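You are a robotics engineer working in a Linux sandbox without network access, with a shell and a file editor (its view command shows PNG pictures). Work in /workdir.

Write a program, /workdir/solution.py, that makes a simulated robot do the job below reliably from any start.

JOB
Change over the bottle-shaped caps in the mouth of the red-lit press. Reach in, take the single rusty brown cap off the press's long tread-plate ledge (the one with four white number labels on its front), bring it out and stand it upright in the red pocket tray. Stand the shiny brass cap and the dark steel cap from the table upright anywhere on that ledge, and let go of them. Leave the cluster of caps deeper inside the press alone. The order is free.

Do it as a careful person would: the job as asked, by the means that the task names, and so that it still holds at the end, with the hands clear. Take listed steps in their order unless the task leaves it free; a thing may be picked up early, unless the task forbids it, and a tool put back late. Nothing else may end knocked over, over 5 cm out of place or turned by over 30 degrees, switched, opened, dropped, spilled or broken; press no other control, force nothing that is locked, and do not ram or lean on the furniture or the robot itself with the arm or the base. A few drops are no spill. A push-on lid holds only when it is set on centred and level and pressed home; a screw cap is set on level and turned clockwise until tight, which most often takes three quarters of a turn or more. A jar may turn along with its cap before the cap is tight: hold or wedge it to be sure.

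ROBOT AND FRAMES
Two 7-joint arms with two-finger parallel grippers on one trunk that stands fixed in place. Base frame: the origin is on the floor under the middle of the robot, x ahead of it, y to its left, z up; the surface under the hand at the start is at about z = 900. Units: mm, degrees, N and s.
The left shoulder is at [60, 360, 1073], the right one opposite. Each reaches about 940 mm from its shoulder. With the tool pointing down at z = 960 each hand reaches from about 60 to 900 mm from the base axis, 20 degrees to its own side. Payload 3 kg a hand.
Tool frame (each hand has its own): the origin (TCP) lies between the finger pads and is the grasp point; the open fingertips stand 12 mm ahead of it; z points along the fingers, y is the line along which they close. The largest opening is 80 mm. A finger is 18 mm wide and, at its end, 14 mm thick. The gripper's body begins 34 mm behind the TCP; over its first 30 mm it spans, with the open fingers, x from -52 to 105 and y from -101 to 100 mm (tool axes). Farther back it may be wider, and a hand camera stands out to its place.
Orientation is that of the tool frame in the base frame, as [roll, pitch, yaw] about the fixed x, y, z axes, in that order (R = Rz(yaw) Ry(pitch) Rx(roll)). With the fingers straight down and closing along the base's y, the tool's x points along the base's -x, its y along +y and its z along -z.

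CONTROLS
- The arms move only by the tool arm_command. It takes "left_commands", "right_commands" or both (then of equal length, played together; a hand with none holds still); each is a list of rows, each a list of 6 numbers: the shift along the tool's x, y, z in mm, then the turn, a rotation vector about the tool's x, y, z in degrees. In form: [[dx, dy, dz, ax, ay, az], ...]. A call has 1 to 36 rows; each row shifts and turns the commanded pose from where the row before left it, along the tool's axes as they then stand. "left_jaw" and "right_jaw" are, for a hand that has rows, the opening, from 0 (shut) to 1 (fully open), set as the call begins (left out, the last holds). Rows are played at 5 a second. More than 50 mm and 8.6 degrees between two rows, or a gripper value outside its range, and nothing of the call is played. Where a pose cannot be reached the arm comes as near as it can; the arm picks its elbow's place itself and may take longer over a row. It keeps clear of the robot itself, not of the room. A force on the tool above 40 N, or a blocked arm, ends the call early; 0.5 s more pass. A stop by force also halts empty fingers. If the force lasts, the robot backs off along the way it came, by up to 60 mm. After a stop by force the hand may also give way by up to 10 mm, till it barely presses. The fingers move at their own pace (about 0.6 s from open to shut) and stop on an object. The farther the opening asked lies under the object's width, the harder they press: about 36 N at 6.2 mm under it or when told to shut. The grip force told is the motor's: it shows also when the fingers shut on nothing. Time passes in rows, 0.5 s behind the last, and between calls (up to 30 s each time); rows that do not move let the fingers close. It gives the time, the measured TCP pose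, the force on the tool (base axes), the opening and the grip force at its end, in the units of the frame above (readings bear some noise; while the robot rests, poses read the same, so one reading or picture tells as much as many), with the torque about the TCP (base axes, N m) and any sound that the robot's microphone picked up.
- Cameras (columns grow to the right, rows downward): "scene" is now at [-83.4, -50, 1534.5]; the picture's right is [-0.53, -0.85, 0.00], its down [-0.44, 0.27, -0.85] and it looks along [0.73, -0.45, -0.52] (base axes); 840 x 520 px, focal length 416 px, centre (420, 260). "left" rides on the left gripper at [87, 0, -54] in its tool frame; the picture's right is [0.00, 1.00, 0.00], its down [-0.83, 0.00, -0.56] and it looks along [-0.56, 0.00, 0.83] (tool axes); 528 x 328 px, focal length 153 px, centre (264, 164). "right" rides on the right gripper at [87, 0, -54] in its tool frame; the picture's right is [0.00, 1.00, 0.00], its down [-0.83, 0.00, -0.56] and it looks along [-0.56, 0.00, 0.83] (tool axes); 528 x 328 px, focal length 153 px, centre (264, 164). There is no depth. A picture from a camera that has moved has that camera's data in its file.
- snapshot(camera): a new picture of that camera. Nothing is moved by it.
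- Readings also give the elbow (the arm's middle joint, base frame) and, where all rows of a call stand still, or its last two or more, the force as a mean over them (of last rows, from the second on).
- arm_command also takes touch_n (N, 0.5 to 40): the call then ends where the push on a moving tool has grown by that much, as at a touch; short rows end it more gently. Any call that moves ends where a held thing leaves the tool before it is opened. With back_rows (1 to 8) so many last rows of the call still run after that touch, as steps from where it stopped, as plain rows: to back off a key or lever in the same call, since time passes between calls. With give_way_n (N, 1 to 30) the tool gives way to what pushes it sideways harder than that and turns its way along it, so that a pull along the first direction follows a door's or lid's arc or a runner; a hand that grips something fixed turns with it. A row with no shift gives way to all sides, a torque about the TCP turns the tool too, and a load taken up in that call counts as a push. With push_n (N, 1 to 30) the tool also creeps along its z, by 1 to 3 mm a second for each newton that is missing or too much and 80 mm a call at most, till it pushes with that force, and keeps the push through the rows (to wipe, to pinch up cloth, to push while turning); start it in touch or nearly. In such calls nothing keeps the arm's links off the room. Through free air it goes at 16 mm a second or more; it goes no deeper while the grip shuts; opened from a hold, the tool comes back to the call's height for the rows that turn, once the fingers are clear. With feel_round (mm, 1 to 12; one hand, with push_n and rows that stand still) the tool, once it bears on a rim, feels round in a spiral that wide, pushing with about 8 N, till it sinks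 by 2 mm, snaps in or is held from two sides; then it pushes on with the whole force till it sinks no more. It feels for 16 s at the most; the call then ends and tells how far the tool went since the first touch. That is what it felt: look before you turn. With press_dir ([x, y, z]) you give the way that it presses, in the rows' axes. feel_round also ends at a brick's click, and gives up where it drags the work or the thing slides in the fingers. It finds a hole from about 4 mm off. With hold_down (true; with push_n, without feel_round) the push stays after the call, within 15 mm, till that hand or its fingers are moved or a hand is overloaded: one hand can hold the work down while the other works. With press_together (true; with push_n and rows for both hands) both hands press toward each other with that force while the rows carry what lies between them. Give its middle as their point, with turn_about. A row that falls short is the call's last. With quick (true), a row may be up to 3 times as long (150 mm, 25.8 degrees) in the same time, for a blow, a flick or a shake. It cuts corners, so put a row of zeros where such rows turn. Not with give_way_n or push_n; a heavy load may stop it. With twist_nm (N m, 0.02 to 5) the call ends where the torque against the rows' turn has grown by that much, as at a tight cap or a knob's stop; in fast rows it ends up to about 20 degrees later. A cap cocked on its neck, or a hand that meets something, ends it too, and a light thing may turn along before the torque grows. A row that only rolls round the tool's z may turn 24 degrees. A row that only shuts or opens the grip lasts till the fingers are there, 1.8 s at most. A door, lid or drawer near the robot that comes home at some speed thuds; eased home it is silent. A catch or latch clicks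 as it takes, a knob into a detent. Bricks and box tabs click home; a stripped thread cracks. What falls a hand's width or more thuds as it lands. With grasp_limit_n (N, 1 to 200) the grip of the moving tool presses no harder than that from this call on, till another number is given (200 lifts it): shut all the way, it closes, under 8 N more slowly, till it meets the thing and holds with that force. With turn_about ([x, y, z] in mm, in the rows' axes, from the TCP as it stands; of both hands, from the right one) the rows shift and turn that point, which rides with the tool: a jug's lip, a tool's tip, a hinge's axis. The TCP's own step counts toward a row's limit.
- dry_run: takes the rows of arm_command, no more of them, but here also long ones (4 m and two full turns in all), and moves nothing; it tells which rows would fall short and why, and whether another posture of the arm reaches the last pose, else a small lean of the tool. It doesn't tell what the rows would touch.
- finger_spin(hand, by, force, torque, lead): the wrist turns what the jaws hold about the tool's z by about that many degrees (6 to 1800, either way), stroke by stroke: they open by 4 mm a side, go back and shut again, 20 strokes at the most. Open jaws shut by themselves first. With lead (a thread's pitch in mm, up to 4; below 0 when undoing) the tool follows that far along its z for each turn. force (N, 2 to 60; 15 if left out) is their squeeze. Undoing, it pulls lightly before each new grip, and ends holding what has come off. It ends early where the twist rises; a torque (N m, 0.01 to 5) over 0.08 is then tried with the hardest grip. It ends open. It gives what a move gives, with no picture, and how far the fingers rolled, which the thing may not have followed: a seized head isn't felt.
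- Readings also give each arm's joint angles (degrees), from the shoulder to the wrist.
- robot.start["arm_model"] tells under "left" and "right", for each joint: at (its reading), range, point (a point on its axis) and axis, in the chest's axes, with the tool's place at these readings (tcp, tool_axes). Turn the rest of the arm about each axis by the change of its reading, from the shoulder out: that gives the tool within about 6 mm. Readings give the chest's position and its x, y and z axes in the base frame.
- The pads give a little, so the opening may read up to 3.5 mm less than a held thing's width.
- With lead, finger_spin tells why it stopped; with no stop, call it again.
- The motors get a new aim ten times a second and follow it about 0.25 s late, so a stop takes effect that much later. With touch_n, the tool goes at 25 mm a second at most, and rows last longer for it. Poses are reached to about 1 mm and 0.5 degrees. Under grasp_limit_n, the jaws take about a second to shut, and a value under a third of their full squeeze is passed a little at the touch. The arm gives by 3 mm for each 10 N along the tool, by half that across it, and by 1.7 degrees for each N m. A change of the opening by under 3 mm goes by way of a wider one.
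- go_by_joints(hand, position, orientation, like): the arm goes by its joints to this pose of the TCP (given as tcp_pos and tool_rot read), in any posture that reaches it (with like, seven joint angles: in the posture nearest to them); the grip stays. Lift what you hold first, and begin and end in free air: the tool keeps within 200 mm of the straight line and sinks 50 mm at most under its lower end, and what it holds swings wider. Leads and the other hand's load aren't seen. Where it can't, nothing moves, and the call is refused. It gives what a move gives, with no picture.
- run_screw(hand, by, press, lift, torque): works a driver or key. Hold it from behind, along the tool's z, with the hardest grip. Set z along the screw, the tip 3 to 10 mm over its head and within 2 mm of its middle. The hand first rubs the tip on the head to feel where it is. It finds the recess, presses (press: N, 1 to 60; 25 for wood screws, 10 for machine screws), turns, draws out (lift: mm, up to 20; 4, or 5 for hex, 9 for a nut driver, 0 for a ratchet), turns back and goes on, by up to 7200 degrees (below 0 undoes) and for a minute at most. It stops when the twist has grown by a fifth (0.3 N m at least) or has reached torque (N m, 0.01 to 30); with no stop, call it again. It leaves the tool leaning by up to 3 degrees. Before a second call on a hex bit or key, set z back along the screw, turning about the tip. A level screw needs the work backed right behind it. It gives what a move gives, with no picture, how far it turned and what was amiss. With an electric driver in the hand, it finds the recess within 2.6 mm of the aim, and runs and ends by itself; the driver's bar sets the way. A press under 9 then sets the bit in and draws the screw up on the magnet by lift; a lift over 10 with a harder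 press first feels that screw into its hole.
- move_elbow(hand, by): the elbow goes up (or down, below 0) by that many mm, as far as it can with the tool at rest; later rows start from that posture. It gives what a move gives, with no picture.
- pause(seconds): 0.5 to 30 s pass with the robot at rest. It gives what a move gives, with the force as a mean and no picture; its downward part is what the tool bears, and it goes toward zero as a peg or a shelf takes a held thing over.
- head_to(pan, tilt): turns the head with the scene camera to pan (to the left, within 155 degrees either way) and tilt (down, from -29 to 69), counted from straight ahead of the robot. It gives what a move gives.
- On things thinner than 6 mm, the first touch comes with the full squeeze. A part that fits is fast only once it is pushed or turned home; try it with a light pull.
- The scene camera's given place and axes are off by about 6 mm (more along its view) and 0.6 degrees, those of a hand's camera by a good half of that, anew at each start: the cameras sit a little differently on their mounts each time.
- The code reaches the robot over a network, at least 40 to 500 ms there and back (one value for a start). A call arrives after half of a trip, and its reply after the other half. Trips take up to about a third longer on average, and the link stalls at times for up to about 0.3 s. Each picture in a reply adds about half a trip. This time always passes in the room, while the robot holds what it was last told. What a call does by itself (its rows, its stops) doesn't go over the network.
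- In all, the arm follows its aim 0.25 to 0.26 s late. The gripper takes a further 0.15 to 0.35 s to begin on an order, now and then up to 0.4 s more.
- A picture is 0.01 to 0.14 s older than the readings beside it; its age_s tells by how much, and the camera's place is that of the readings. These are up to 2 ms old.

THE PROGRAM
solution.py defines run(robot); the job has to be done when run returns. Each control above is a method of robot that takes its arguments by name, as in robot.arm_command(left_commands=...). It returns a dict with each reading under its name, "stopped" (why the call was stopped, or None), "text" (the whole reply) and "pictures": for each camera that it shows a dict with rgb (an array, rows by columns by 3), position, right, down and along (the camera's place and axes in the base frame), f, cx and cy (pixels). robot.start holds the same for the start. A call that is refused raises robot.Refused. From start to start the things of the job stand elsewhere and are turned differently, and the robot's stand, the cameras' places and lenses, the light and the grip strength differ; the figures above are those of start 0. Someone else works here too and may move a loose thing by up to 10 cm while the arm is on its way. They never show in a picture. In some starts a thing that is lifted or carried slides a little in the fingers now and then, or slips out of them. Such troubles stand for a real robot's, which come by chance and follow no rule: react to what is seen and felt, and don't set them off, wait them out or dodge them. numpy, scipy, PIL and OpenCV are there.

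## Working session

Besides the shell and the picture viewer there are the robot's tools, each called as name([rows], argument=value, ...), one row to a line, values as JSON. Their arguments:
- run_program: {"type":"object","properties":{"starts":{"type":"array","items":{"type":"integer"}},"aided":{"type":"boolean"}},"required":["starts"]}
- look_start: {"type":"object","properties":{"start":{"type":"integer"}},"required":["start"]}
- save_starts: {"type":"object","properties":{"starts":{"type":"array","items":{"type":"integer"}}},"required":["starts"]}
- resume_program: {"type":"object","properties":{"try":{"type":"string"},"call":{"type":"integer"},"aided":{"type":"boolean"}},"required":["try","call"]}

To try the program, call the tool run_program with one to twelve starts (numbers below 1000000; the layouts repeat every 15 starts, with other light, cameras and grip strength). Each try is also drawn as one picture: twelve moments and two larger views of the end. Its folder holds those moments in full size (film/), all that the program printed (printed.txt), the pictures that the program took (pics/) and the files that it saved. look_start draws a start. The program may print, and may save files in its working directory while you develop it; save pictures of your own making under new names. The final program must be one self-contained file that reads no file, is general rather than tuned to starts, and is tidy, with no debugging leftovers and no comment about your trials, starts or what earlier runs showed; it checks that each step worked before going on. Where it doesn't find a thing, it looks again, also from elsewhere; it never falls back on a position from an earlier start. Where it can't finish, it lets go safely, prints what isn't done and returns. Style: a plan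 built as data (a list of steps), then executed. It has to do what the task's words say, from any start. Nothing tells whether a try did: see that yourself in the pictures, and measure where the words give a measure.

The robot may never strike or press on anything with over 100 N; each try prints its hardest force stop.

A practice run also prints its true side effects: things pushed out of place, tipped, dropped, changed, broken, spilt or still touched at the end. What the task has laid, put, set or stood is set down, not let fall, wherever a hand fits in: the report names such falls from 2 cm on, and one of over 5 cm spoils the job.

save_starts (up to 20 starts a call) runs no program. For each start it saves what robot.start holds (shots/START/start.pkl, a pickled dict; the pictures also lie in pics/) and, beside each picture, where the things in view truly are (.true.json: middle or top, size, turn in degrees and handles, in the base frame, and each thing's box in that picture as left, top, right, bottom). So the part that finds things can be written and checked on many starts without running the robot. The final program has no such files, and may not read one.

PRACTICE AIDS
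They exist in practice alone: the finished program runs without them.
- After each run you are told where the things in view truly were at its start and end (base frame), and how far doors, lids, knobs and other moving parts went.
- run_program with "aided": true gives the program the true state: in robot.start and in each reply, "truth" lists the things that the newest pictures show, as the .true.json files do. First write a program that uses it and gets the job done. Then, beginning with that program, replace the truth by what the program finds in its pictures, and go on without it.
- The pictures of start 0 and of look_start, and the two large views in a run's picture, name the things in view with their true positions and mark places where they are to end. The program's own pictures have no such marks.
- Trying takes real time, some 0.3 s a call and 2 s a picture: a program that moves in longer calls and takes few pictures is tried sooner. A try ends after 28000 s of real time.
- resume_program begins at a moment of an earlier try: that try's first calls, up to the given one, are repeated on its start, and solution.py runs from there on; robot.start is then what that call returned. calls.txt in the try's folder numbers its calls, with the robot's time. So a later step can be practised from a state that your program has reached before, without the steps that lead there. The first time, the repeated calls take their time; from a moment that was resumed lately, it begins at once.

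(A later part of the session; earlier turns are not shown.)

```bash
cd /workdir/dev; cat src/38_routes.py; sed -n 1,290p src/40_job.py
```

```text
# ------------------------------------------------------------------ routes
# Each function offers routes to choose from, as (list of tool poses, penalty).

GRIP_HEIGHT = 45.0
TILT_PENALTIES = {45: 0, 50: 1, 55: 3, 60: 6, 38: 12, 28: 50}
LYING_GRIPS = [(0, 54.0), (15, 62.0), (25, 70.0), (35, OPEN), (0, 47.0)]    # the fingers' skew to the cap, and opening
NUDGE_LEANS = [(0, 0), (0, 20), (0, 45), *product([180], (-20, 0, 45, 54, 60, 66)), *product((90, -90), (0, 35, 50))]
RAKE_HOVER = 7.0        # a rake begins so far above the cap, and goes the rest by touch
LIFT = 42.0
CARRY_HEIGHT = 110.0    # over the table: a cap passes over what stands there, and does not fall far if it slips


def backed(pose):
    """Drawn back along the fingers: clear of a cap, and with the camera above it."""
    return pose.shifted(-100 * pose.axes[:, 2] + 10 * UP)


def raised(pose):
    """Drawn back, and so high that a held cap passes over standing ones."""
    return backed(pose).shifted(30 * UP)


def ducked(pose):
    """Drawn back almost level, so as to come out from under the ledge."""
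    return pose.shifted(-170 * heading(azimuth_of(pose.axes[:, 2])) + 30 * UP)


def down_from_ledge(lifted, ledge):
    """From just above the ledge: out over its lip, and down in front of it to where caps are carried."""
    foremost = (ledge.into(lifted.out_of(OPEN_HAND[:, :3]))[:, 0] + OPEN_HAND[:, 3]).max()
    foremost = max(foremost, ledge.into(lifted.origin)[0] + 55)     # the held cap
    out = lifted.shifted((LEDGE_FRONT - 28 - foremost) * ledge.axes[:, 0])
    return [out, out.shifted((TABLE_Z + CARRY_HEIGHT - LEDGE_Z - LIFT) * UP)]


def viewing(target, azimuth, dip, distance):
    """The tool pose from which the camera looks at a target, and sees it above the fingers."""
    axes = tilted(azimuth, 112 - dip)
    eye = target - distance * (np.cos(np.radians(dip)) * heading(azimuth) - np.sin(np.radians(dip)) * UP)
    return Pose(eye - axes @ HAND_CAMERA.origin, axes)


def view_routes(target, azimuth, dip, distance, spread=40):
    return [([viewing(target, azimuth + turn, dip - flatter, distance)], 0.4 * abs(turn) + 0.8 * flatter)
            for turn in np.linspace(-spread, spread, 9) for flatter in (0, 10, 20)]


def close_view_routes(target, obstacles, azimuth, dip):
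    """Views from all round that have a free line of sight; those from an azimuth and a dip are best."""
    offers = []
    for turn, slope, distance in product(range(-180, 180, 20), (85, 70, 60, 50, 40, 30), (210, 290)):
        pose = viewing(target, azimuth + turn, slope, distance)
        sight = target + np.linspace(0.25, 1, 12)[:, None] * (pose.out_of(HAND_CAMERA.origin) - target)
        if room(obstacles, sight).min() > 15:
            offers.append(([pose], 0.1 * abs(turn) + 0.8 * abs(slope - dip) + 0.2 * distance))
    return offers


def grip_height(held):
    return -held.foot @ held.axis


def standing_tilt(held):
    """The tilt of the tool at which a held cap is upright."""
    return np.degrees(np.arctan2(held.axis[0], -held.axis[2]))


def regrips_needed(held, kind):
    """0 if a cap so held can go to its place; 1 if it has to be stood on the table first; 2 if laid there."""
    room_below = ((OPEN_HAND[:, :3] - held.foot) @ held.axis - OPEN_HAND[:, 3]).min()
    if room_below < 7:
        return 2
    tilt = standing_tilt(held)
    camera_above, camera_below = 33 < tilt < 66 and room_below > 21, -50 < tilt < -33
    if kind == "rusty":     # it goes into a pocket only if it sits firmly and the camera sees its top
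        return 0 if camera_above and grip_height(held) < 60 else 1
    return 0 if camera_above or camera_below else 1


def fits_in_hand(held, opening):
    """Tells whether a cap so placed clears the palm, and the fingers as they go round it."""
    heights, radii = CAP_PROFILE
    nearest_palm = (held.foot[2] + heights * held.axis[2] - radii * np.hypot(*held.axis[:2])).min()
    pad_edges = np.array(list(product((-9, 9), (-opening / 2, opening / 2), range(-30, 13, 6))))
    return nearest_palm > -31 and held.distance(pad_edges).min() > 3


def squared(held):
    """A cap turns square to the fingers as they close on it."""
    axis = unit(held.axis * (1, 0, 1))
    return Cap((held.foot + grip_height(held) * (held.axis - axis)) * (1, 0, 1), axis)


def standing_grasps(cap, kind):
    """Tool poses round an upright cap, as (pose, penalty); on the way to the ledge, the hand should turn little."""
    turning = 0.0 if kind == "rusty" else 0.15
    return [(Pose(cap.foot + GRIP_HEIGHT * cap.axis, tilted(azimuth, tilt)), penalty + turning * abs(azimuth))
            for azimuth, (tilt, penalty) in product(range(-180, 180, 10), TILT_PENALTIES.items())]


def lying_grasps(cap, kind, skew, opening):
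    """Tool poses round a lying cap, askew to it by so many degrees, as (pose, penalty)."""
    grasps = []
    turns = {way + side * skew for way in (0, 180) for side in (-1, 1)}
    tilts = range(-20, 61, 8) if skew else range(-28, 61, 4)
    for turn, tilt, height, above in product(sorted(turns), tilts, (49, 38, 26, 14), (1, 5)):
        grasp = Pose(cap.foot + height * cap.axis + above * UP, tilted(azimuth_of(cap.axis) + turn, tilt))
        held = cap.into(grasp)
        if fits_in_hand(held, opening) and (not skew or 20 < height < 45):
            regrips = regrips_needed(squared(held), kind)
            grasps.append((grasp, 45 * regrips + 0.3 * abs(tilt) * (regrips == 2) + 2.5 * above + 9 * (height < 20)))
    return grasps


def grasp_routes(grasps, ledge):
    """Ways to pick a cap up with one of some (pose, penalty): hover, grasp, lift, bring out."""
    routes = []
    for grasp, penalty in grasps:
        lifted, on_ledge = grasp.shifted(LIFT * UP), grasp.origin[2] > LEDGE_Z
        if on_ledge:
            lifted = lifted.shifted(min(LEDGE_LANE - ledge.into(grasp.origin)[0], 0) * ledge.axes[:, 0])
        away = down_from_ledge(lifted, ledge) if on_ledge else [raised(grasp)]
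        routes.append(([backed(grasp), grasp, lifted, *away], penalty))
        if not on_ledge and grasp.axes[2, 0] > 0.45:
            routes.append(([ducked(grasp), grasp, grasp.shifted(12 * UP), ducked(grasp)], penalty + 70))
    return routes


def nudge_starts(cap, azimuth):
    """Poses of the shut fingers, behind a lying cap or over it, to move it toward an azimuth, as (pose, penalty)."""
    way = heading(azimuth)
    lengthways = cap.axis @ way
    behind = cap.middle - (22 + (CAP_HEIGHT / 2 if abs(lengthways) > 0.5 else CAP_RADIUS)) * way
    for lean, tilt in NUDGE_LEANS:
        axes = tilted(azimuth + lean, tilt)
        yield Pose(behind + 2 * UP, axes), 0
        if lengthways > -0.5:
            yield Pose(behind + 21 * UP, axes), 4      # this clears a lip
        corners = np.array(list(product((-9, 9), (-14, 14), (-10, 12)))) @ axes.T
        for angle in (0,) if abs(lengthways) > 0.5 else (10, 30):
            normal = np.cos(np.radians(angle)) * UP - np.sin(np.radians(angle)) * way
            touching = corners[corners @ normal < (corners @ normal).min() + 1].mean(0)
            contact = cap.foot + 28 * cap.axis + CAP_RADIUS * normal
            yield Pose(contact - touching + RAKE_HOVER * UP, axes), 70 - angle


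def nudge_approaches(cap, azimuth):
    """The ways to those poses that keep clear of the cap, as (hover, start, penalty)."""
    return [(hover, start, penalty + extra) for start, penalty in nudge_starts(cap, azimuth)
            for hover, extra in ((backed(start), 0), (ducked(start), 20))
            if all(hand_gap([cap], start.shifted(back * unit(hover.origin - start.origin)), SHUT_HAND) > -3
                   for back in range(0, 71, 14))]


def nudge_routes(cap, obstacles, toward):
    """Ways to push or rake a lying cap into the open: hover, at the cap, moved, drawn back."""
    routes = []
    outline = cap.foot + np.outer((10, 30, 50), cap.axis) + 5 * UP
    for azimuth in azimuth_of(cap.axis) + np.arange(0, 360, 90):
        approaches = nudge_approaches(cap, azimuth)
        for length in (18, 35, 60, 90, 130, 180):
            push = length * heading(azimuth)
            passing = room(obstacles, outline + np.linspace(0, 1, 8)[:, None, None] * push).min(1)
            if passing.min() < min(passing[0] - 3, CAP_RADIUS):
                break
            grasps = [Pose(cap.middle + push + 7 * UP, tilted(azimuth_of(cap.axis) + turn, tilt))
                      for turn, tilt in product((0, 180), (0, 25, 45))]
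            cramped = max(8 - max(hand_gap(obstacles, grasp) for grasp in grasps), 0)
            cost = 3 * cramped + 0.1 * length + 0.1 * np.linalg.norm(cap.middle + push - toward)
            stroke = push + 8 * heading(azimuth)
            routes += [([hover, start, start.shifted(stroke), hover.shifted(stroke + 15 * UP)], cost + penalty)
                       for hover, start, penalty in approaches]
    return routes


def setting_route(pose):
    """The way to set a cap down: draw near, hover, set down."""
    return [raised(pose), pose.shifted(LIFT * UP), pose]


def standing_routes(held, spots, azimuths=range(0, 360, 15)):
    """Ways to stand a held cap on one of some (place, penalty), with the fingers pointing toward an azimuth."""
    tilt = standing_tilt(held)
    turns = [tilted(azimuth + 180 * (tilt < 0), tilt) for azimuth in azimuths]
    return [(setting_route(Pose(spot - axes @ held.foot, axes)), penalty) for spot, penalty in spots for axes in turns]


def ledge_routes(held, spots, ledge):
    """Ways to stand a held cap on the ledge: draw near below it, rise, hover, set down."""
    return [([*reversed(down_from_ledge(above, ledge)), above, pose], penalty)
            for (_, above, pose), penalty in standing_routes(held, spots, range(-40, 41, 10))]


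def laying_routes(held, spots):
    """Ways to lay a held cap on one of some (place, penalty); it is best picked up with its neck toward the press."""
    turns = [tilted(azimuth, standing_tilt(held) % 180 - 90) for azimuth in range(0, 360, 20)]
    just_above = (CAP_RADIUS + 10) * UP     # the rest of the way is gone by touch
    return [(setting_route(Pose(spot + just_above - axes @ held.middle, axes)),
             penalty + 0.4 * abs(azimuth_of(axes @ held.axis))) for spot, penalty in spots for axes in turns]


# ---------------------------------------------------------------- the cell

KINDS = {"rusty": "in the tray", "brass": "on the ledge", "steel": "on the ledge"}


class Cell:
    """Where things were last seen."""
    UPRIGHT_BONUS = 0.07

    def __init__(self, tray, ledge):
        self.tray, self.ledge = tray, ledge
        self.caps = {}
        self.clutter = Clutter(tray.origin)

    def spaces(self):
        return [table_space(self.ledge), ledge_space(self.ledge)]

    def caps_but(self, but):
        return [cap for kind, cap in self.caps.items() if kind != but]

    def obstacles(self, but):
        tray = Box.within(self.tray, (*-TRAY_HALF, 0), (*TRAY_HALF, TRAY_HEIGHT))
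        return furniture(self.ledge) + [tray, self.clutter] + self.caps_but(but)

    def best_cap(self, view, kind, least, near=None):
        """The likeliest pose of a cap in a view, if it agrees well enough with the picture; else None."""
        found = resting_caps(view, kind, TABLE_Z, table_space(self.ledge))
        if view.camera.origin[2] > LEDGE_Z + CAP_HEIGHT:
            found += [(cap, agreement) for cap, agreement in resting_caps(view, kind, LEDGE_Z, ledge_space(self.ledge))
                      if abs(self.ledge.into(cap.middle)[0]) < LEDGE_HALF[0] + 8]
        found = [(agreement + self.UPRIGHT_BONUS * cap.upright, cap) for cap, agreement in found
                 if agreement > least and view.shows([cap.middle])[0]
                 and all(other.distance(cap.middle) > 8 for other in start_buttons(self.ledge) + self.caps_but(kind))
                 and (near is None or np.linalg.norm(cap.middle - near) < 150)]
        return max(found, key=itemgetter(0), default=(0, None))[1]

    def notice(self, view, but=None):
        """Takes note of the green things, and of caps that are new or have been moved."""
        self.clutter.update(view)
        for kind in KINDS:
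            cap = None if kind == but else self.best_cap(view, kind, 0.74)
            if cap is None:
                continue
            if self.ledge.into(cap.middle)[0] > -GLOW_REACH and (kind == "steel" or kind in self.caps):
                continue    # in the red glow, the steel cap and the rusty one look alike
            well_seen = unit(view.camera.origin - cap.middle)[2] > 0.55 and view.shows([cap.foot, cap.top]).all()
            if kind not in self.caps or (well_seen and np.linalg.norm(cap.middle - self.caps[kind].middle) > 45):
                self.caps[kind] = cap

    def pockets(self):
        return self.tray.out_of([(x, y, POCKET_Z - TABLE_Z) for x, y in POCKETS])

    def in_place(self, kind):
        cap = self.caps[kind]
        if kind == "rusty":
            offsets = self.pockets() - cap.foot
            return cap.upright and np.hypot(*offsets[:, :2].T).min() < 12 and abs(offsets[0, 2]) < 12
        return cap.upright and (np.abs(self.ledge.into(cap.foot)) < [*LEDGE_HALF - 8, 12]).all()

    def nearest_cap(self, spot, but):
        return min((np.linalg.norm(spot - cap.middle) for cap in self.caps_but(but)), default=np.inf)

    def pocket_spots(self, but):
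        """The pockets, as (place, penalty); the best leave room to pick up the other caps."""
        return [(spot, 0.15 * max(260 - self.nearest_cap(spot, but), 0)) for spot in self.pockets()]

    def ledge_spots(self, but, near):
        """Places on the ledge with room for the hand, as (place, penalty); those near its ends are worst."""
        spots = {y: self.ledge.out_of([LEDGE_LANE, y, 0]) for y in range(-400, 401, 25)}
        return [(spot, 0.02 * abs(spot[1] - near[1]) + 0.08 * max(abs(y) - 250, 0))
                for y, spot in spots.items() if self.nearest_cap(spot, but) > 140]

    def table_spots(self, but, near):
        """The best few places on the table with room around them, as (place, penalty)."""
        spots = self.ledge.out_of(list(product(range(-560, -240, 40), range(-560, 400, 40), [TABLE_Z - LEDGE_Z])))
        free = room(self.obstacles(but)[1:], spots + 15 * UP)
        penalties = 0.3 * np.maximum(130 - free, 0) + 0.05 * np.linalg.norm((spots - near) * LEVEL, axis=1)
        return [(spots[k], penalties[k]) for k in np.argsort(penalties)[:16] if free[k] > 60]

    def lookouts(self, offset):
        """Views (target, azimuth, dip, distance) that together show the ledge, the table, and what is under the ledge."""
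        table = TABLE_Z - LEDGE_Z
        rows = [(-20, 0, (-330, -50, 230), (0, 75, 260)),
                (-500, table, (-480, -200, 80, 330), (180, 88, 330)),
                (-250, table, (-550, -250, 50, 300), (0, 70, 380)),
                (-50, table, (-450, -180, 90), (0, 45, 315))]
        return [(self.ledge.out_of([x, y + offset, z]), *aim) for x, z, ys, aim in rows for y in ys]


# ----------------------------------------------------------------- the job

class Job:
    """The robot at work. Each public method is a step of the plan and raises Setback if it fails."""
    HEAD_AIMS = [(0, 30), (30, 30), (-15, 30), (15, 40), (-30, 35), (40, 25), (-10, 45), (-55, 35), (55, 35)]
    TRAY_VIEWS = [(180, 88, 330), (110, 85, 210), (250, 85, 210), (180, 65, 228)]
    POCKET_TRIES = (0.0, 2.5, -2.5, 5.0, -5.0)
    EASY_REACH = 820.0

    def __init__(self, robot):
        self.robot = robot
        self.hands = [Hand(robot, side) for side in ("left", "right")]
        self.hand, self.idle = self.hands
        self.main = None        # the hand on the side of the tray
        self.cell = None
        self.kind = None        # the cap that is being worked on
        self.held = None        # its pose in the tool frame, while it is gripped
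        self.misses = 0         # how often it has failed to come to rest from this grip
        self.doubt = False      # whether it may have moved since it was seen
        self.retreat = None     # a free pose that the hand can reach in a straight line
        self.fallen = set()     # the caps that have slipped out, and have not been set down since
        self.given_up = []      # a cap is listed for each step that failed with it
        self.checked = set()    # the caps that were seen in their places after the last grip
        self.search_offsets = cycle((0, 100, -100))

    # ---- moving and looking

    def _planner(self, on_tool, but, extra=()):
        robot = self.idle.arm.as_boxes(self.idle.joints) + [hand.arm.pedestal() for hand in self.hands]
        return Planner(self.hand.arm, on_tool, self.cell.obstacles(but) + robot + self.hand.bumps + list(extra))

    def _go(self, offers, opening=OPEN):
        """Goes to the beginning of the best of some (route, penalty), and returns that route."""
        planner = self._planner(hand_balls(opening), self.kind)
        traveller = self._planner(hand_balls(OPEN, self.held), self.kind if self.held else None, self.cell.spaces())
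        for margin, most in ((35, 12), (15, 24)):
            for route, posture in islice(planner.choices(offers, self.hand.joints), most):
                way = traveller.way(self.hand.joints, posture, margin)
                if way:
                    self.retreat = None
                    if all(self.hand.swing(q) for q in way):
                        self.retreat = route[0]
                        return route
        raise Unreachable("the arm finds no way there")

    def _choose_hand(self, cap):
        """The main hand does the work, unless a cap is far from it and nearer to the other one."""
        spans = {hand: np.linalg.norm(cap.middle - hand.arm.shoulder) for hand in self.hands}
        if self.hand is (self.main if spans[self.main] < self.EASY_REACH else min(spans, key=spans.get)):
            return
        self._go([([self.hand.parking], 0)])
        self.hand, self.idle, self.retreat = self.idle, self.hand, None
        if not self.hand.lens:
            view = self._survey(self.hand.home, 180, 88, 330)
            self.hand.lens = {"grey": table_grey(view, self.hand.home)}

    def _look(self):
        self.hand.rest()
        picture = self.robot.snapshot(camera=self.hand.side)["pictures"][self.hand.side]
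        view = View(picture, self.hand.width, **self.hand.lens)
        view.mark_press(self.cell.ledge)
        return view

    def _look_from(self, offers):
        self._go(offers)
        view = self._look()
        if self.hand.lens:
            self.cell.notice(view, but=self.kind)
        return view

    def _survey(self, *aim):
        """Looks at a place, with the hand outside the spaces where unseen things may stand."""
        return self._look_from([offer for offer in view_routes(*aim) if hand_gap(self.cell.spaces(), offer[0][0]) > 0])

    def _head_views(self):
        for pan, tilt in self.HEAD_AIMS:
            self.robot.head_to(pan=pan, tilt=tilt)
            yield View(self.robot.snapshot(camera="scene")["pictures"]["scene"])

    def _see_tray(self, view):
        tray = find_tray(view, self.cell.tray)
        if tray is None:
            raise Setback("the tray is not where it was")
        self.cell.tray = tray

    def _glimpse_tray(self, view):
        """From close by, too little of the tray may be in sight; its last sighting then stands."""
        with suppress(Setback):
            self._see_tray(view)

    # ---- steps that get to know the cell

    def find_places(self):
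        for hand in self.hands:
            hand.glide(hand.parking, step=40)
        tray = ledge = None
        for view in chain([View(self.robot.start["pictures"]["scene"])], self._head_views()):
            tray = tray or spot_tray(view)
            ledge = ledge or match_ledge(view, (650, 1150), (-900, 1100), len(LABELS))
            if tray and ledge:
                self.hand, self.idle = sorted(self.hands, key=lambda hand: np.linalg.norm(hand.home - tray.origin))
                self.main, self.cell = self.hand, Cell(tray, ledge)
                return
        raise Setback("the tray or the ledge is not to be seen")

    def calibrate_camera(self):
        sightings = []
        for aim in self.TRAY_VIEWS * 3:
            view = self._survey(self.cell.tray.origin, *aim)
            tray = find_tray(view, self.cell.tray)
            if tray is None:
                continue
            self.cell.tray = tray
            sightings = sightings[1 - len(self.TRAY_VIEWS):] + [(view, tray)]
            if len(sightings) < len(self.TRAY_VIEWS):
                continue
            mount, tray, misfit = calibrate(sightings)
            if misfit < 0.3:
                widest = max((view for view, _ in sightings), key=lambda view: view.camera.origin[2])
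                widest.grey = table_grey(widest, tray.origin)
                self.hand.lens = {"mount": mount, "grey": widest.grey}
                self.cell.tray = tray
                self.cell.notice(widest)
                return
        raise Setback("the views of the tray do not agree")

    def measure_ledge(self):
        shoulder = self.cell.ledge.into(self.hand.arm.shoulder)[1]
        for offset in (0, 150, -150):
            target = self.cell.ledge.out_of([-20, np.clip(shoulder + offset, -270, 270), 0])
            view = self._survey(target, 0, 50, 330, 20)
            ledge = find_ledge(view, self.cell.ledge)
            if ledge is not None:
                self.cell.ledge = ledge
                self.cell.caps.pop("rusty", None)   # only now can it be told from the brown things behind the ledge
                view.mark_press(ledge)
                self.cell.notice(view)
                return
        raise Setback("the labels of the ledge are not to be seen")

    # ---- finding a cap

    def _close_views(self, cap, dip):
        return close_view_routes(cap.middle, self.cell.obstacles(self.kind), 0, dip)

    def _inspect(self, near):
        """A cap's pose from two close views, or None if it is not there."""
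        self._choose_hand(near)
        first = self._look_from(self._close_views(near, 85))
        near = self.cell.best_cap(first, self.kind, 0.5, near.middle)
        if near is None:
            return None
        sight = unit(first.camera.origin - near.middle)
        second = self._look_from([(route, penalty) for route, penalty in self._close_views(near, 50)
                                  if 0.5 < unit(route[0].out_of(HAND_CAMERA.origin) - near.middle) @ sight < 0.85])
        cap, agreement = cap_from_views([first, second], self.kind, near)
        return settled(cap) if agreement > 0.56 else None

    def _search(self, near):
        """Looks over the table and the ledge, beginning near a place."""
        lookouts = self.cell.lookouts(next(self.search_offsets))
        for aim in sorted(lookouts, key=lambda aim: np.linalg.norm(aim[0] - near)):
            with suppress(Unreachable):
                rough = self.cell.best_cap(self._survey(*aim), self.kind, 0.62)
                cap = rough and self._inspect(rough)
                if cap:
                    return cap
        raise Setback("it is nowhere to be seen")

    def _locate(self):
        """Makes sure that the pose of the cap is known well enough to plan a grasp."""
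        cap = self.cell.caps.get(self.kind)
        if cap is None or self.doubt or not cap.upright:
            near = self.hand.pose.origin if cap is None else cap.middle
            self.cell.caps.pop(self.kind, None)
            self.cell.caps[self.kind] = (cap and self._inspect(cap)) or self._search(near)
        self.doubt = False

    def _still_there(self, view, cap):
        """A cap as it is seen now, if it is about where and how it was; else the new sighting is noted."""
        if cap.upright:
            seen = self.cell.best_cap(view, self.kind, 0.55, cap.middle)
        else:
            seen, agreement = fit_cap([Patch(view, self.kind, cap.middle)], cap, SLIDES_AND_SWIVELS)
            seen = seen if agreement > 0.6 else None
        if seen is not None:
            self.cell.caps[self.kind] = seen
            if seen.axis @ cap.axis > 0.95 and np.linalg.norm((seen.foot - cap.foot) * LEVEL) < 15:
                return cap.shifted((seen.foot - cap.foot) * LEVEL)
        raise Setback("the cap is not where it was")

    # ---- handling a cap

    def _close_on_standing(self, cap, grasp):
        """Goes round an upright cap, centres on it by its bore and grips it; returns its pose in the hand."""
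        self.hand.glide(grasp, step=15)
        top = find_top(self._look(), cap, 10)
        if top is None:
            raise Setback("the cap does not stand between the fingers")
        self.hand.glide(grasp.shifted(top - cap.top), step=5)
        self.hand.grip()
```

```bash
cd /workdir/dev; sed -n 290,600p src/40_job.py; cat devwrap.py
```

```text
        self.hand.grip()
        return cap.shifted(top - cap.top).into(self.hand.pose)

    def _close_on_lying(self, cap, grasp, opening):
        """Feels its way round a lying cap and grips it; returns its pose in the hand."""
        self.hand.set_jaw(opening)
        self.hand.glide(grasp.shifted(45 * unit(self.hand.pose.origin - grasp.origin)), step=15)
        if self.hand.creep(grasp, 3.0) and np.linalg.norm(self.hand.pose.origin - grasp.origin) > 5:
            raise Setback("the fingers met something beside the cap")
        self.hand.grip()
        return squared(cap.into(self.hand.pose))

    def _go_to_grasp(self, cap):
        """Goes to where the best grasp of a cap begins; returns its route, and the opening that it needs."""
        if cap.upright:
            return self._go(grasp_routes(standing_grasps(cap, self.kind), self.cell.ledge)), OPEN
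        for skew, opening in LYING_GRIPS:
            with suppress(Unreachable):
                grasps = lying_grasps(cap, self.kind, skew, opening)
                return self._go(grasp_routes(grasps, self.cell.ledge), opening), opening
        raise Unreachable("the fingers cannot get round the cap")

    def _pick(self):
        cap = self.cell.caps[self.kind]
        self._choose_hand(cap)
        (hover, grasp, lifted, *away), opening = self._go_to_grasp(cap)
        view = self._look()
        self.cell.notice(view, but=self.kind)
        seen = self._still_there(view, cap)
        aim = grasp.shifted(seen.foot - cap.foot)
        self.checked.clear()
        self.misses = 0
        try:
            self.held = self._close_on_standing(seen, aim) if cap.upright else self._close_on_lying(seen, aim, opening)
        except Setback:
            self.hand.set_jaw(opening)
            self.hand.glide(hover)
            raise
        gripped = self.hand.pose
        if self.cell.in_place(self.kind):   # it fell there, and only has to be set down properly
            self.hand.glide(gripped.shifted(10 * UP), step=10)
            self.hand.creep(gripped.shifted(-6 * UP))
            return self._release()
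        self.hand.glide(gripped.shifted(lifted.origin - grasp.origin), step=15)
        self.retreat = away[0]
        self.hand.glide(*away, step=25)
        self._check_hold()

    def _nudge(self):
        """Pushes a lying cap out of a place where the fingers cannot get round it."""
        cap = self.cell.caps[self.kind]
        self.cell.clutter.make_way(cap)
        obstacles = self.cell.obstacles(self.kind) + brinks(self.cell.ledge)
        hover, start, end, _ = self._go(nudge_routes(cap, obstacles, self.hand.home), SHUT)
        seen = self._still_there(self._look(), cap)
        self.doubt = True
        self.hand.set_jaw(SHUT)
        if not self.hand.creep(start.shifted(seen.foot - cap.foot), 5.0):
            if start.origin[2] > cap.middle[2] + CAP_RADIUS + RAKE_HOVER:
                self.hand.creep(self.hand.pose.shifted(-2 * RAKE_HOVER * UP), 1.0)
            began = self.hand.pose
            self.hand.creep(began.shifted(end.origin - start.origin), 5.0, touch=12.0)
            self.cell.caps[self.kind] = seen.shifted((self.hand.pose.origin - began.origin) * LEVEL / 2)
            self.hand.glide(self.hand.pose.shifted(15 * UP), step=10)
            hover = hover.shifted(self.hand.pose.origin - start.origin)
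        self.hand.glide(hover)
        self.hand.set_jaw(OPEN)

    def _check_hold(self):
        """Looks at how the cap sits in the fingers, and returns that view."""
        view = self._look()
        if 20 < standing_tilt(self.held) < 80:
            self.held = held_cap(view, self.kind, self.hand.pose, self.held) or self.held
        return view

    def _hover(self, offers, tray_matters=False):
        """Carries the cap to just above where it is to be set down; returns the pose for that."""
        *lead, above, pose = self._go(offers)
        before = self.held
        view = self._check_hold()
        self.cell.notice(view, but=self.kind)
        if tray_matters:
            was = self.cell.tray.origin
            self._see_tray(view)
            if np.linalg.norm(self.cell.tray.origin - was) > 8:
                raise Setback("the tray has been moved")
        if self.held.axis @ before.axis < 0.997 or np.linalg.norm(self.held.foot - before.foot) > 8:
            raise Slip("the cap slid in the fingers")
        self.retreat = lead[-1]
        self.hand.glide(*lead[1:], above, step=25)
        return pose

    def _touch_down(self, level, slack):
        """Lowers the cap till it touches; tells whether that was within so many mm of a level."""
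        def height():
            cap = self.held.out_of(self.hand.pose)
            return min(cap.foot[2], cap.top[2]) - CAP_RADIUS * np.hypot(*cap.axis[:2]) - level

        touched = self.hand.creep(self.hand.pose.shifted(-(height() + slack + 6) * UP))
        return touched and abs(height()) < slack

    def _release(self):
        """Lets go and draws back; a cap that should stand is looked at."""
        cap = settled(self.held.out_of(self.hand.pose))
        self.cell.caps[self.kind], self.held = cap, None
        self.fallen.discard(self.kind)
        self.hand.set_jaw(OPEN)
        self.hand.glide(backed(self.hand.pose))
        if cap.upright:
            self._still_there(self._look(), cap)

    def _put_in_tray(self):
        pose = self._hover(standing_routes(self.held, self.cell.pocket_spots(self.kind)), tray_matters=True)
        for offset in self.POCKET_TRIES:
            self._glimpse_tray(self._check_hold())
            foot = self.held.out_of(self.hand.pose).foot
            shift = min((self.cell.pockets() - foot) * LEVEL, key=np.linalg.norm)
            above = self.hand.pose.shifted(shift + offset * unit(pose.axes[:, 2] * LEVEL))
            self.hand.glide(above, step=5)
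            if self._touch_down(POCKET_Z, 10):
                self._glimpse_tray(self._look())
                self.cell.caps[self.kind] = self.held.out_of(self.hand.pose)
                if self.cell.in_place(self.kind):
                    return self._release()
            self.hand.glide(above, step=10)
        self.misses += 1
        raise Setback("the cap does not go into a pocket")

    def _put_on_level(self, level, offers):
        self._hover(offers)
        above = self.hand.pose
        if not self._touch_down(level, 16):
            self.hand.glide(above, step=10)
            self.misses += 1
            raise Setback("the cap did not come to rest where it should")
        self._release()

    def _put_on_ledge(self):
        spots = self.cell.ledge_spots(self.kind, self.hand.arm.shoulder)
        self._put_on_level(LEDGE_Z, ledge_routes(self.held, spots, self.cell.ledge))

    def _put_on_table(self):
        """Stands the cap on the table, or else lays it there, to be gripped anew."""
        spots = self.cell.table_spots(self.kind, (self.hand.home + self.main.home) / 2)
        if regrips_needed(self.held, self.kind) < 2 and self.misses < 2:
            with suppress(Unreachable):
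                return self._put_on_level(TABLE_Z, standing_routes(self.held, spots))
        self._put_on_level(TABLE_Z, laying_routes(self.held, spots))

    def _put(self):
        if regrips_needed(self.held, self.kind) == 0 and not self.misses:
            with suppress(Unreachable):
                if self.kind != "rusty":
                    return self._put_on_ledge()
                if self.hand is self.main:
                    return self._put_in_tray()
        self._put_on_table()

    # ---- steps that do the work

    def move_cap(self, kind):
        self.kind = kind
        for _ in range(9):
            if self.held is not None:
                self._put()
                continue
            self._locate()
            if self.cell.in_place(kind) and kind not in self.fallen:
                return
            try:
                self._pick()
            except Unreachable:
                if self.cell.caps[kind].upright:
                    raise
                self._nudge()
        raise Setback("it takes too many grips")

    def check_cap(self, kind):
        """Looks at a cap once more, and puts it right if need be."""
        if kind in self.checked or self.given_up.count(kind) > 1:
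            return
        self.kind = kind
        if self.held is None and not self.doubt and kind in self.cell.caps and self.cell.in_place(kind):
            self._choose_hand(self.cell.caps[kind])
            view = self._look_from(self._close_views(self.cell.caps[kind], 70))
            if kind == "rusty":
                self._see_tray(view)
            self._still_there(view, self.cell.caps[kind])
        self.move_cap(kind)
        self.checked.add(kind)

    def clear_hand(self):
        self.kind = None
        self._go(view_routes(self.hand.home, 180, 88, 400))

    def recover(self):
        """Gets ready to try a step again."""
        if not self.hand.holding:
            if self.held is not None:
                self.held = None
                self.cell.caps.pop(self.kind, None)
                self.fallen.add(self.kind)
            self.hand.gripping = False
            if self.retreat is not None:
                with suppress(Setback):
                    self.hand.glide(self.retreat)
            self.hand.set_jaw(OPEN)
        self.doubt = self.held is None

    def give_up(self):
        """Ends a step that has failed, and sets down what the hand still holds."""
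        self.given_up.append(self.kind)
        if self.held is not None:
            with suppress(Setback):
                self._put_on_table()
        if self.held is not None:
            with suppress(Setback):
                self.hand.creep(self.hand.pose.shifted((TABLE_Z - self.hand.pose.origin[2]) * UP))
                self._release()
        self.recover()
        self.doubt = False


def settled(cap):
    """A cap that nearly stands or lies on the table or on the ledge does so exactly."""
    if cap.upright:
        axis, height, within = UP, CAP_HEIGHT / 2, 12
    elif abs(cap.axis[2]) < 0.2:
        axis, height, within = unit(cap.axis * LEVEL), CAP_RADIUS, 7
    else:
        return cap
    sinks = np.array([TABLE_Z, LEDGE_Z]) + height - cap.middle[2]
    sink = next(iter(sinks[np.abs(sinks) < within]), 0)
    return Cap.around(cap.middle + sink * UP, axis)


# ---------------------------------------------------------------- the plan

@dataclass
class Step:
    what: str
    action: Callable
    arguments: tuple = ()
    tries: int = 5
    vital: bool = False


MOST_SLIPS = 20
MOVES = [Step(f"stand the {kind} cap {KINDS[kind]}", Job.move_cap, (kind,)) for kind in ("rusty", "steel", "brass")]
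CHECKS = [Step(f"check the {kind} cap", Job.check_cap, (kind,), tries=3) for kind in ("brass", "steel", "rusty")]
PLAN = [
    Step("find the tray and the ledge", Job.find_places, tries=2, vital=True),
    Step("calibrate the hand's camera on the tray", Job.calibrate_camera, tries=3, vital=True),
    Step("measure the ledge", Job.measure_ledge, tries=2, vital=True),
    *MOVES,
    *CHECKS * 3,    # the later rounds look again only if a cap had to be put right in between
    Step("take the hand clear", Job.clear_hand, tries=2),
]


def carry_out(job, step):
    """Tries a step till it works; tells whether it did."""
    failures = slips = 0
    while failures < step.tries and slips < MOST_SLIPS:
        try:
            step.action(job, *step.arguments)
            return True
        except Setback as setback:
            print(f"{step.what}: {setback}")
            slips += isinstance(setback, Slip)
            failures += not isinstance(setback, Slip)
            job.recover()
    job.give_up()
    return False


def run(robot):
    job = Job(robot)
    for step in PLAN:
        if not carry_out(job, step) and step.vital:
            break
    undone = [f"the {kind} cap is not known to stand {place}" for kind, place in KINDS.items() if kind not in job.checked]
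    print("Not done: " + "; ".join(undone) if undone else "All three caps stand in their places.")


# ---- development wrapper: records every call
import pickle as _pickle, time as _time, traceback as _tb
_run = run
class _Proxy:
    def __init__(s, robot): s.r = robot; s.start = robot.start; s.Refused = robot.Refused; s.calls = []; s.log = open('log.txt', 'w'); s.clock = 0
    def __getattr__(s, name):
        def call(**kw):
            import sys
            f = sys._getframe(1); st = []
            while f and len(st) < 7: st.append(f.f_code.co_name); f = f.f_back
            try: o = getattr(s.r, name)(**kw)
            except s.r.Refused as e:
                s.calls.append((name, kw, 'refused', st)); print(len(s.calls), name, 'REFUSED', e, file=s.log, flush=True); raise
            s.calls.append((name, kw, o, st)); s.clock = o.get('clock', s.clock)
            side = kw.get('hand') or kw.get('camera') or ('left' if 'left_commands' in kw else 'right')
            print(len(s.calls), s.clock, name, '<'.join(x for x in st if x not in ('play', 'run', 'carry_out', '<genexpr>', '<module>')), o.get(side + '_tcp_pos', ''), o.get(side + '_grip_width', ''), o.get('stopped') or '', file=s.log, flush=True)
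            return o
        return call
def run(robot):
    p = _Proxy(robot); t = _time.process_time()
    if robot.start.get('clock', 0) > 1:     # resumed: bring the arms to a start posture
        base = _pickle.load(open('/workdir/shots/0/start.pkl', 'rb'))
        for side in ('right', 'left'):
            if robot.start[side + '_tcp_pos'][2] < 1400:
                o = robot.go_by_joints(hand=side, position=[330, -420 if side == 'right' else 420, 1400], orientation=[180, 0, 180], like=[4, -33, -7, 101, -4, 112, -3])
        p.start = {**base, **o, **robot.snapshot(camera='scene')}
    try: _run(p)
    finally:
        _pickle.dump((p.start, p.calls), open('calls.pkl', 'wb')); print('cpu', round(_time.process_time() - t), 'clock', p.clock)
```

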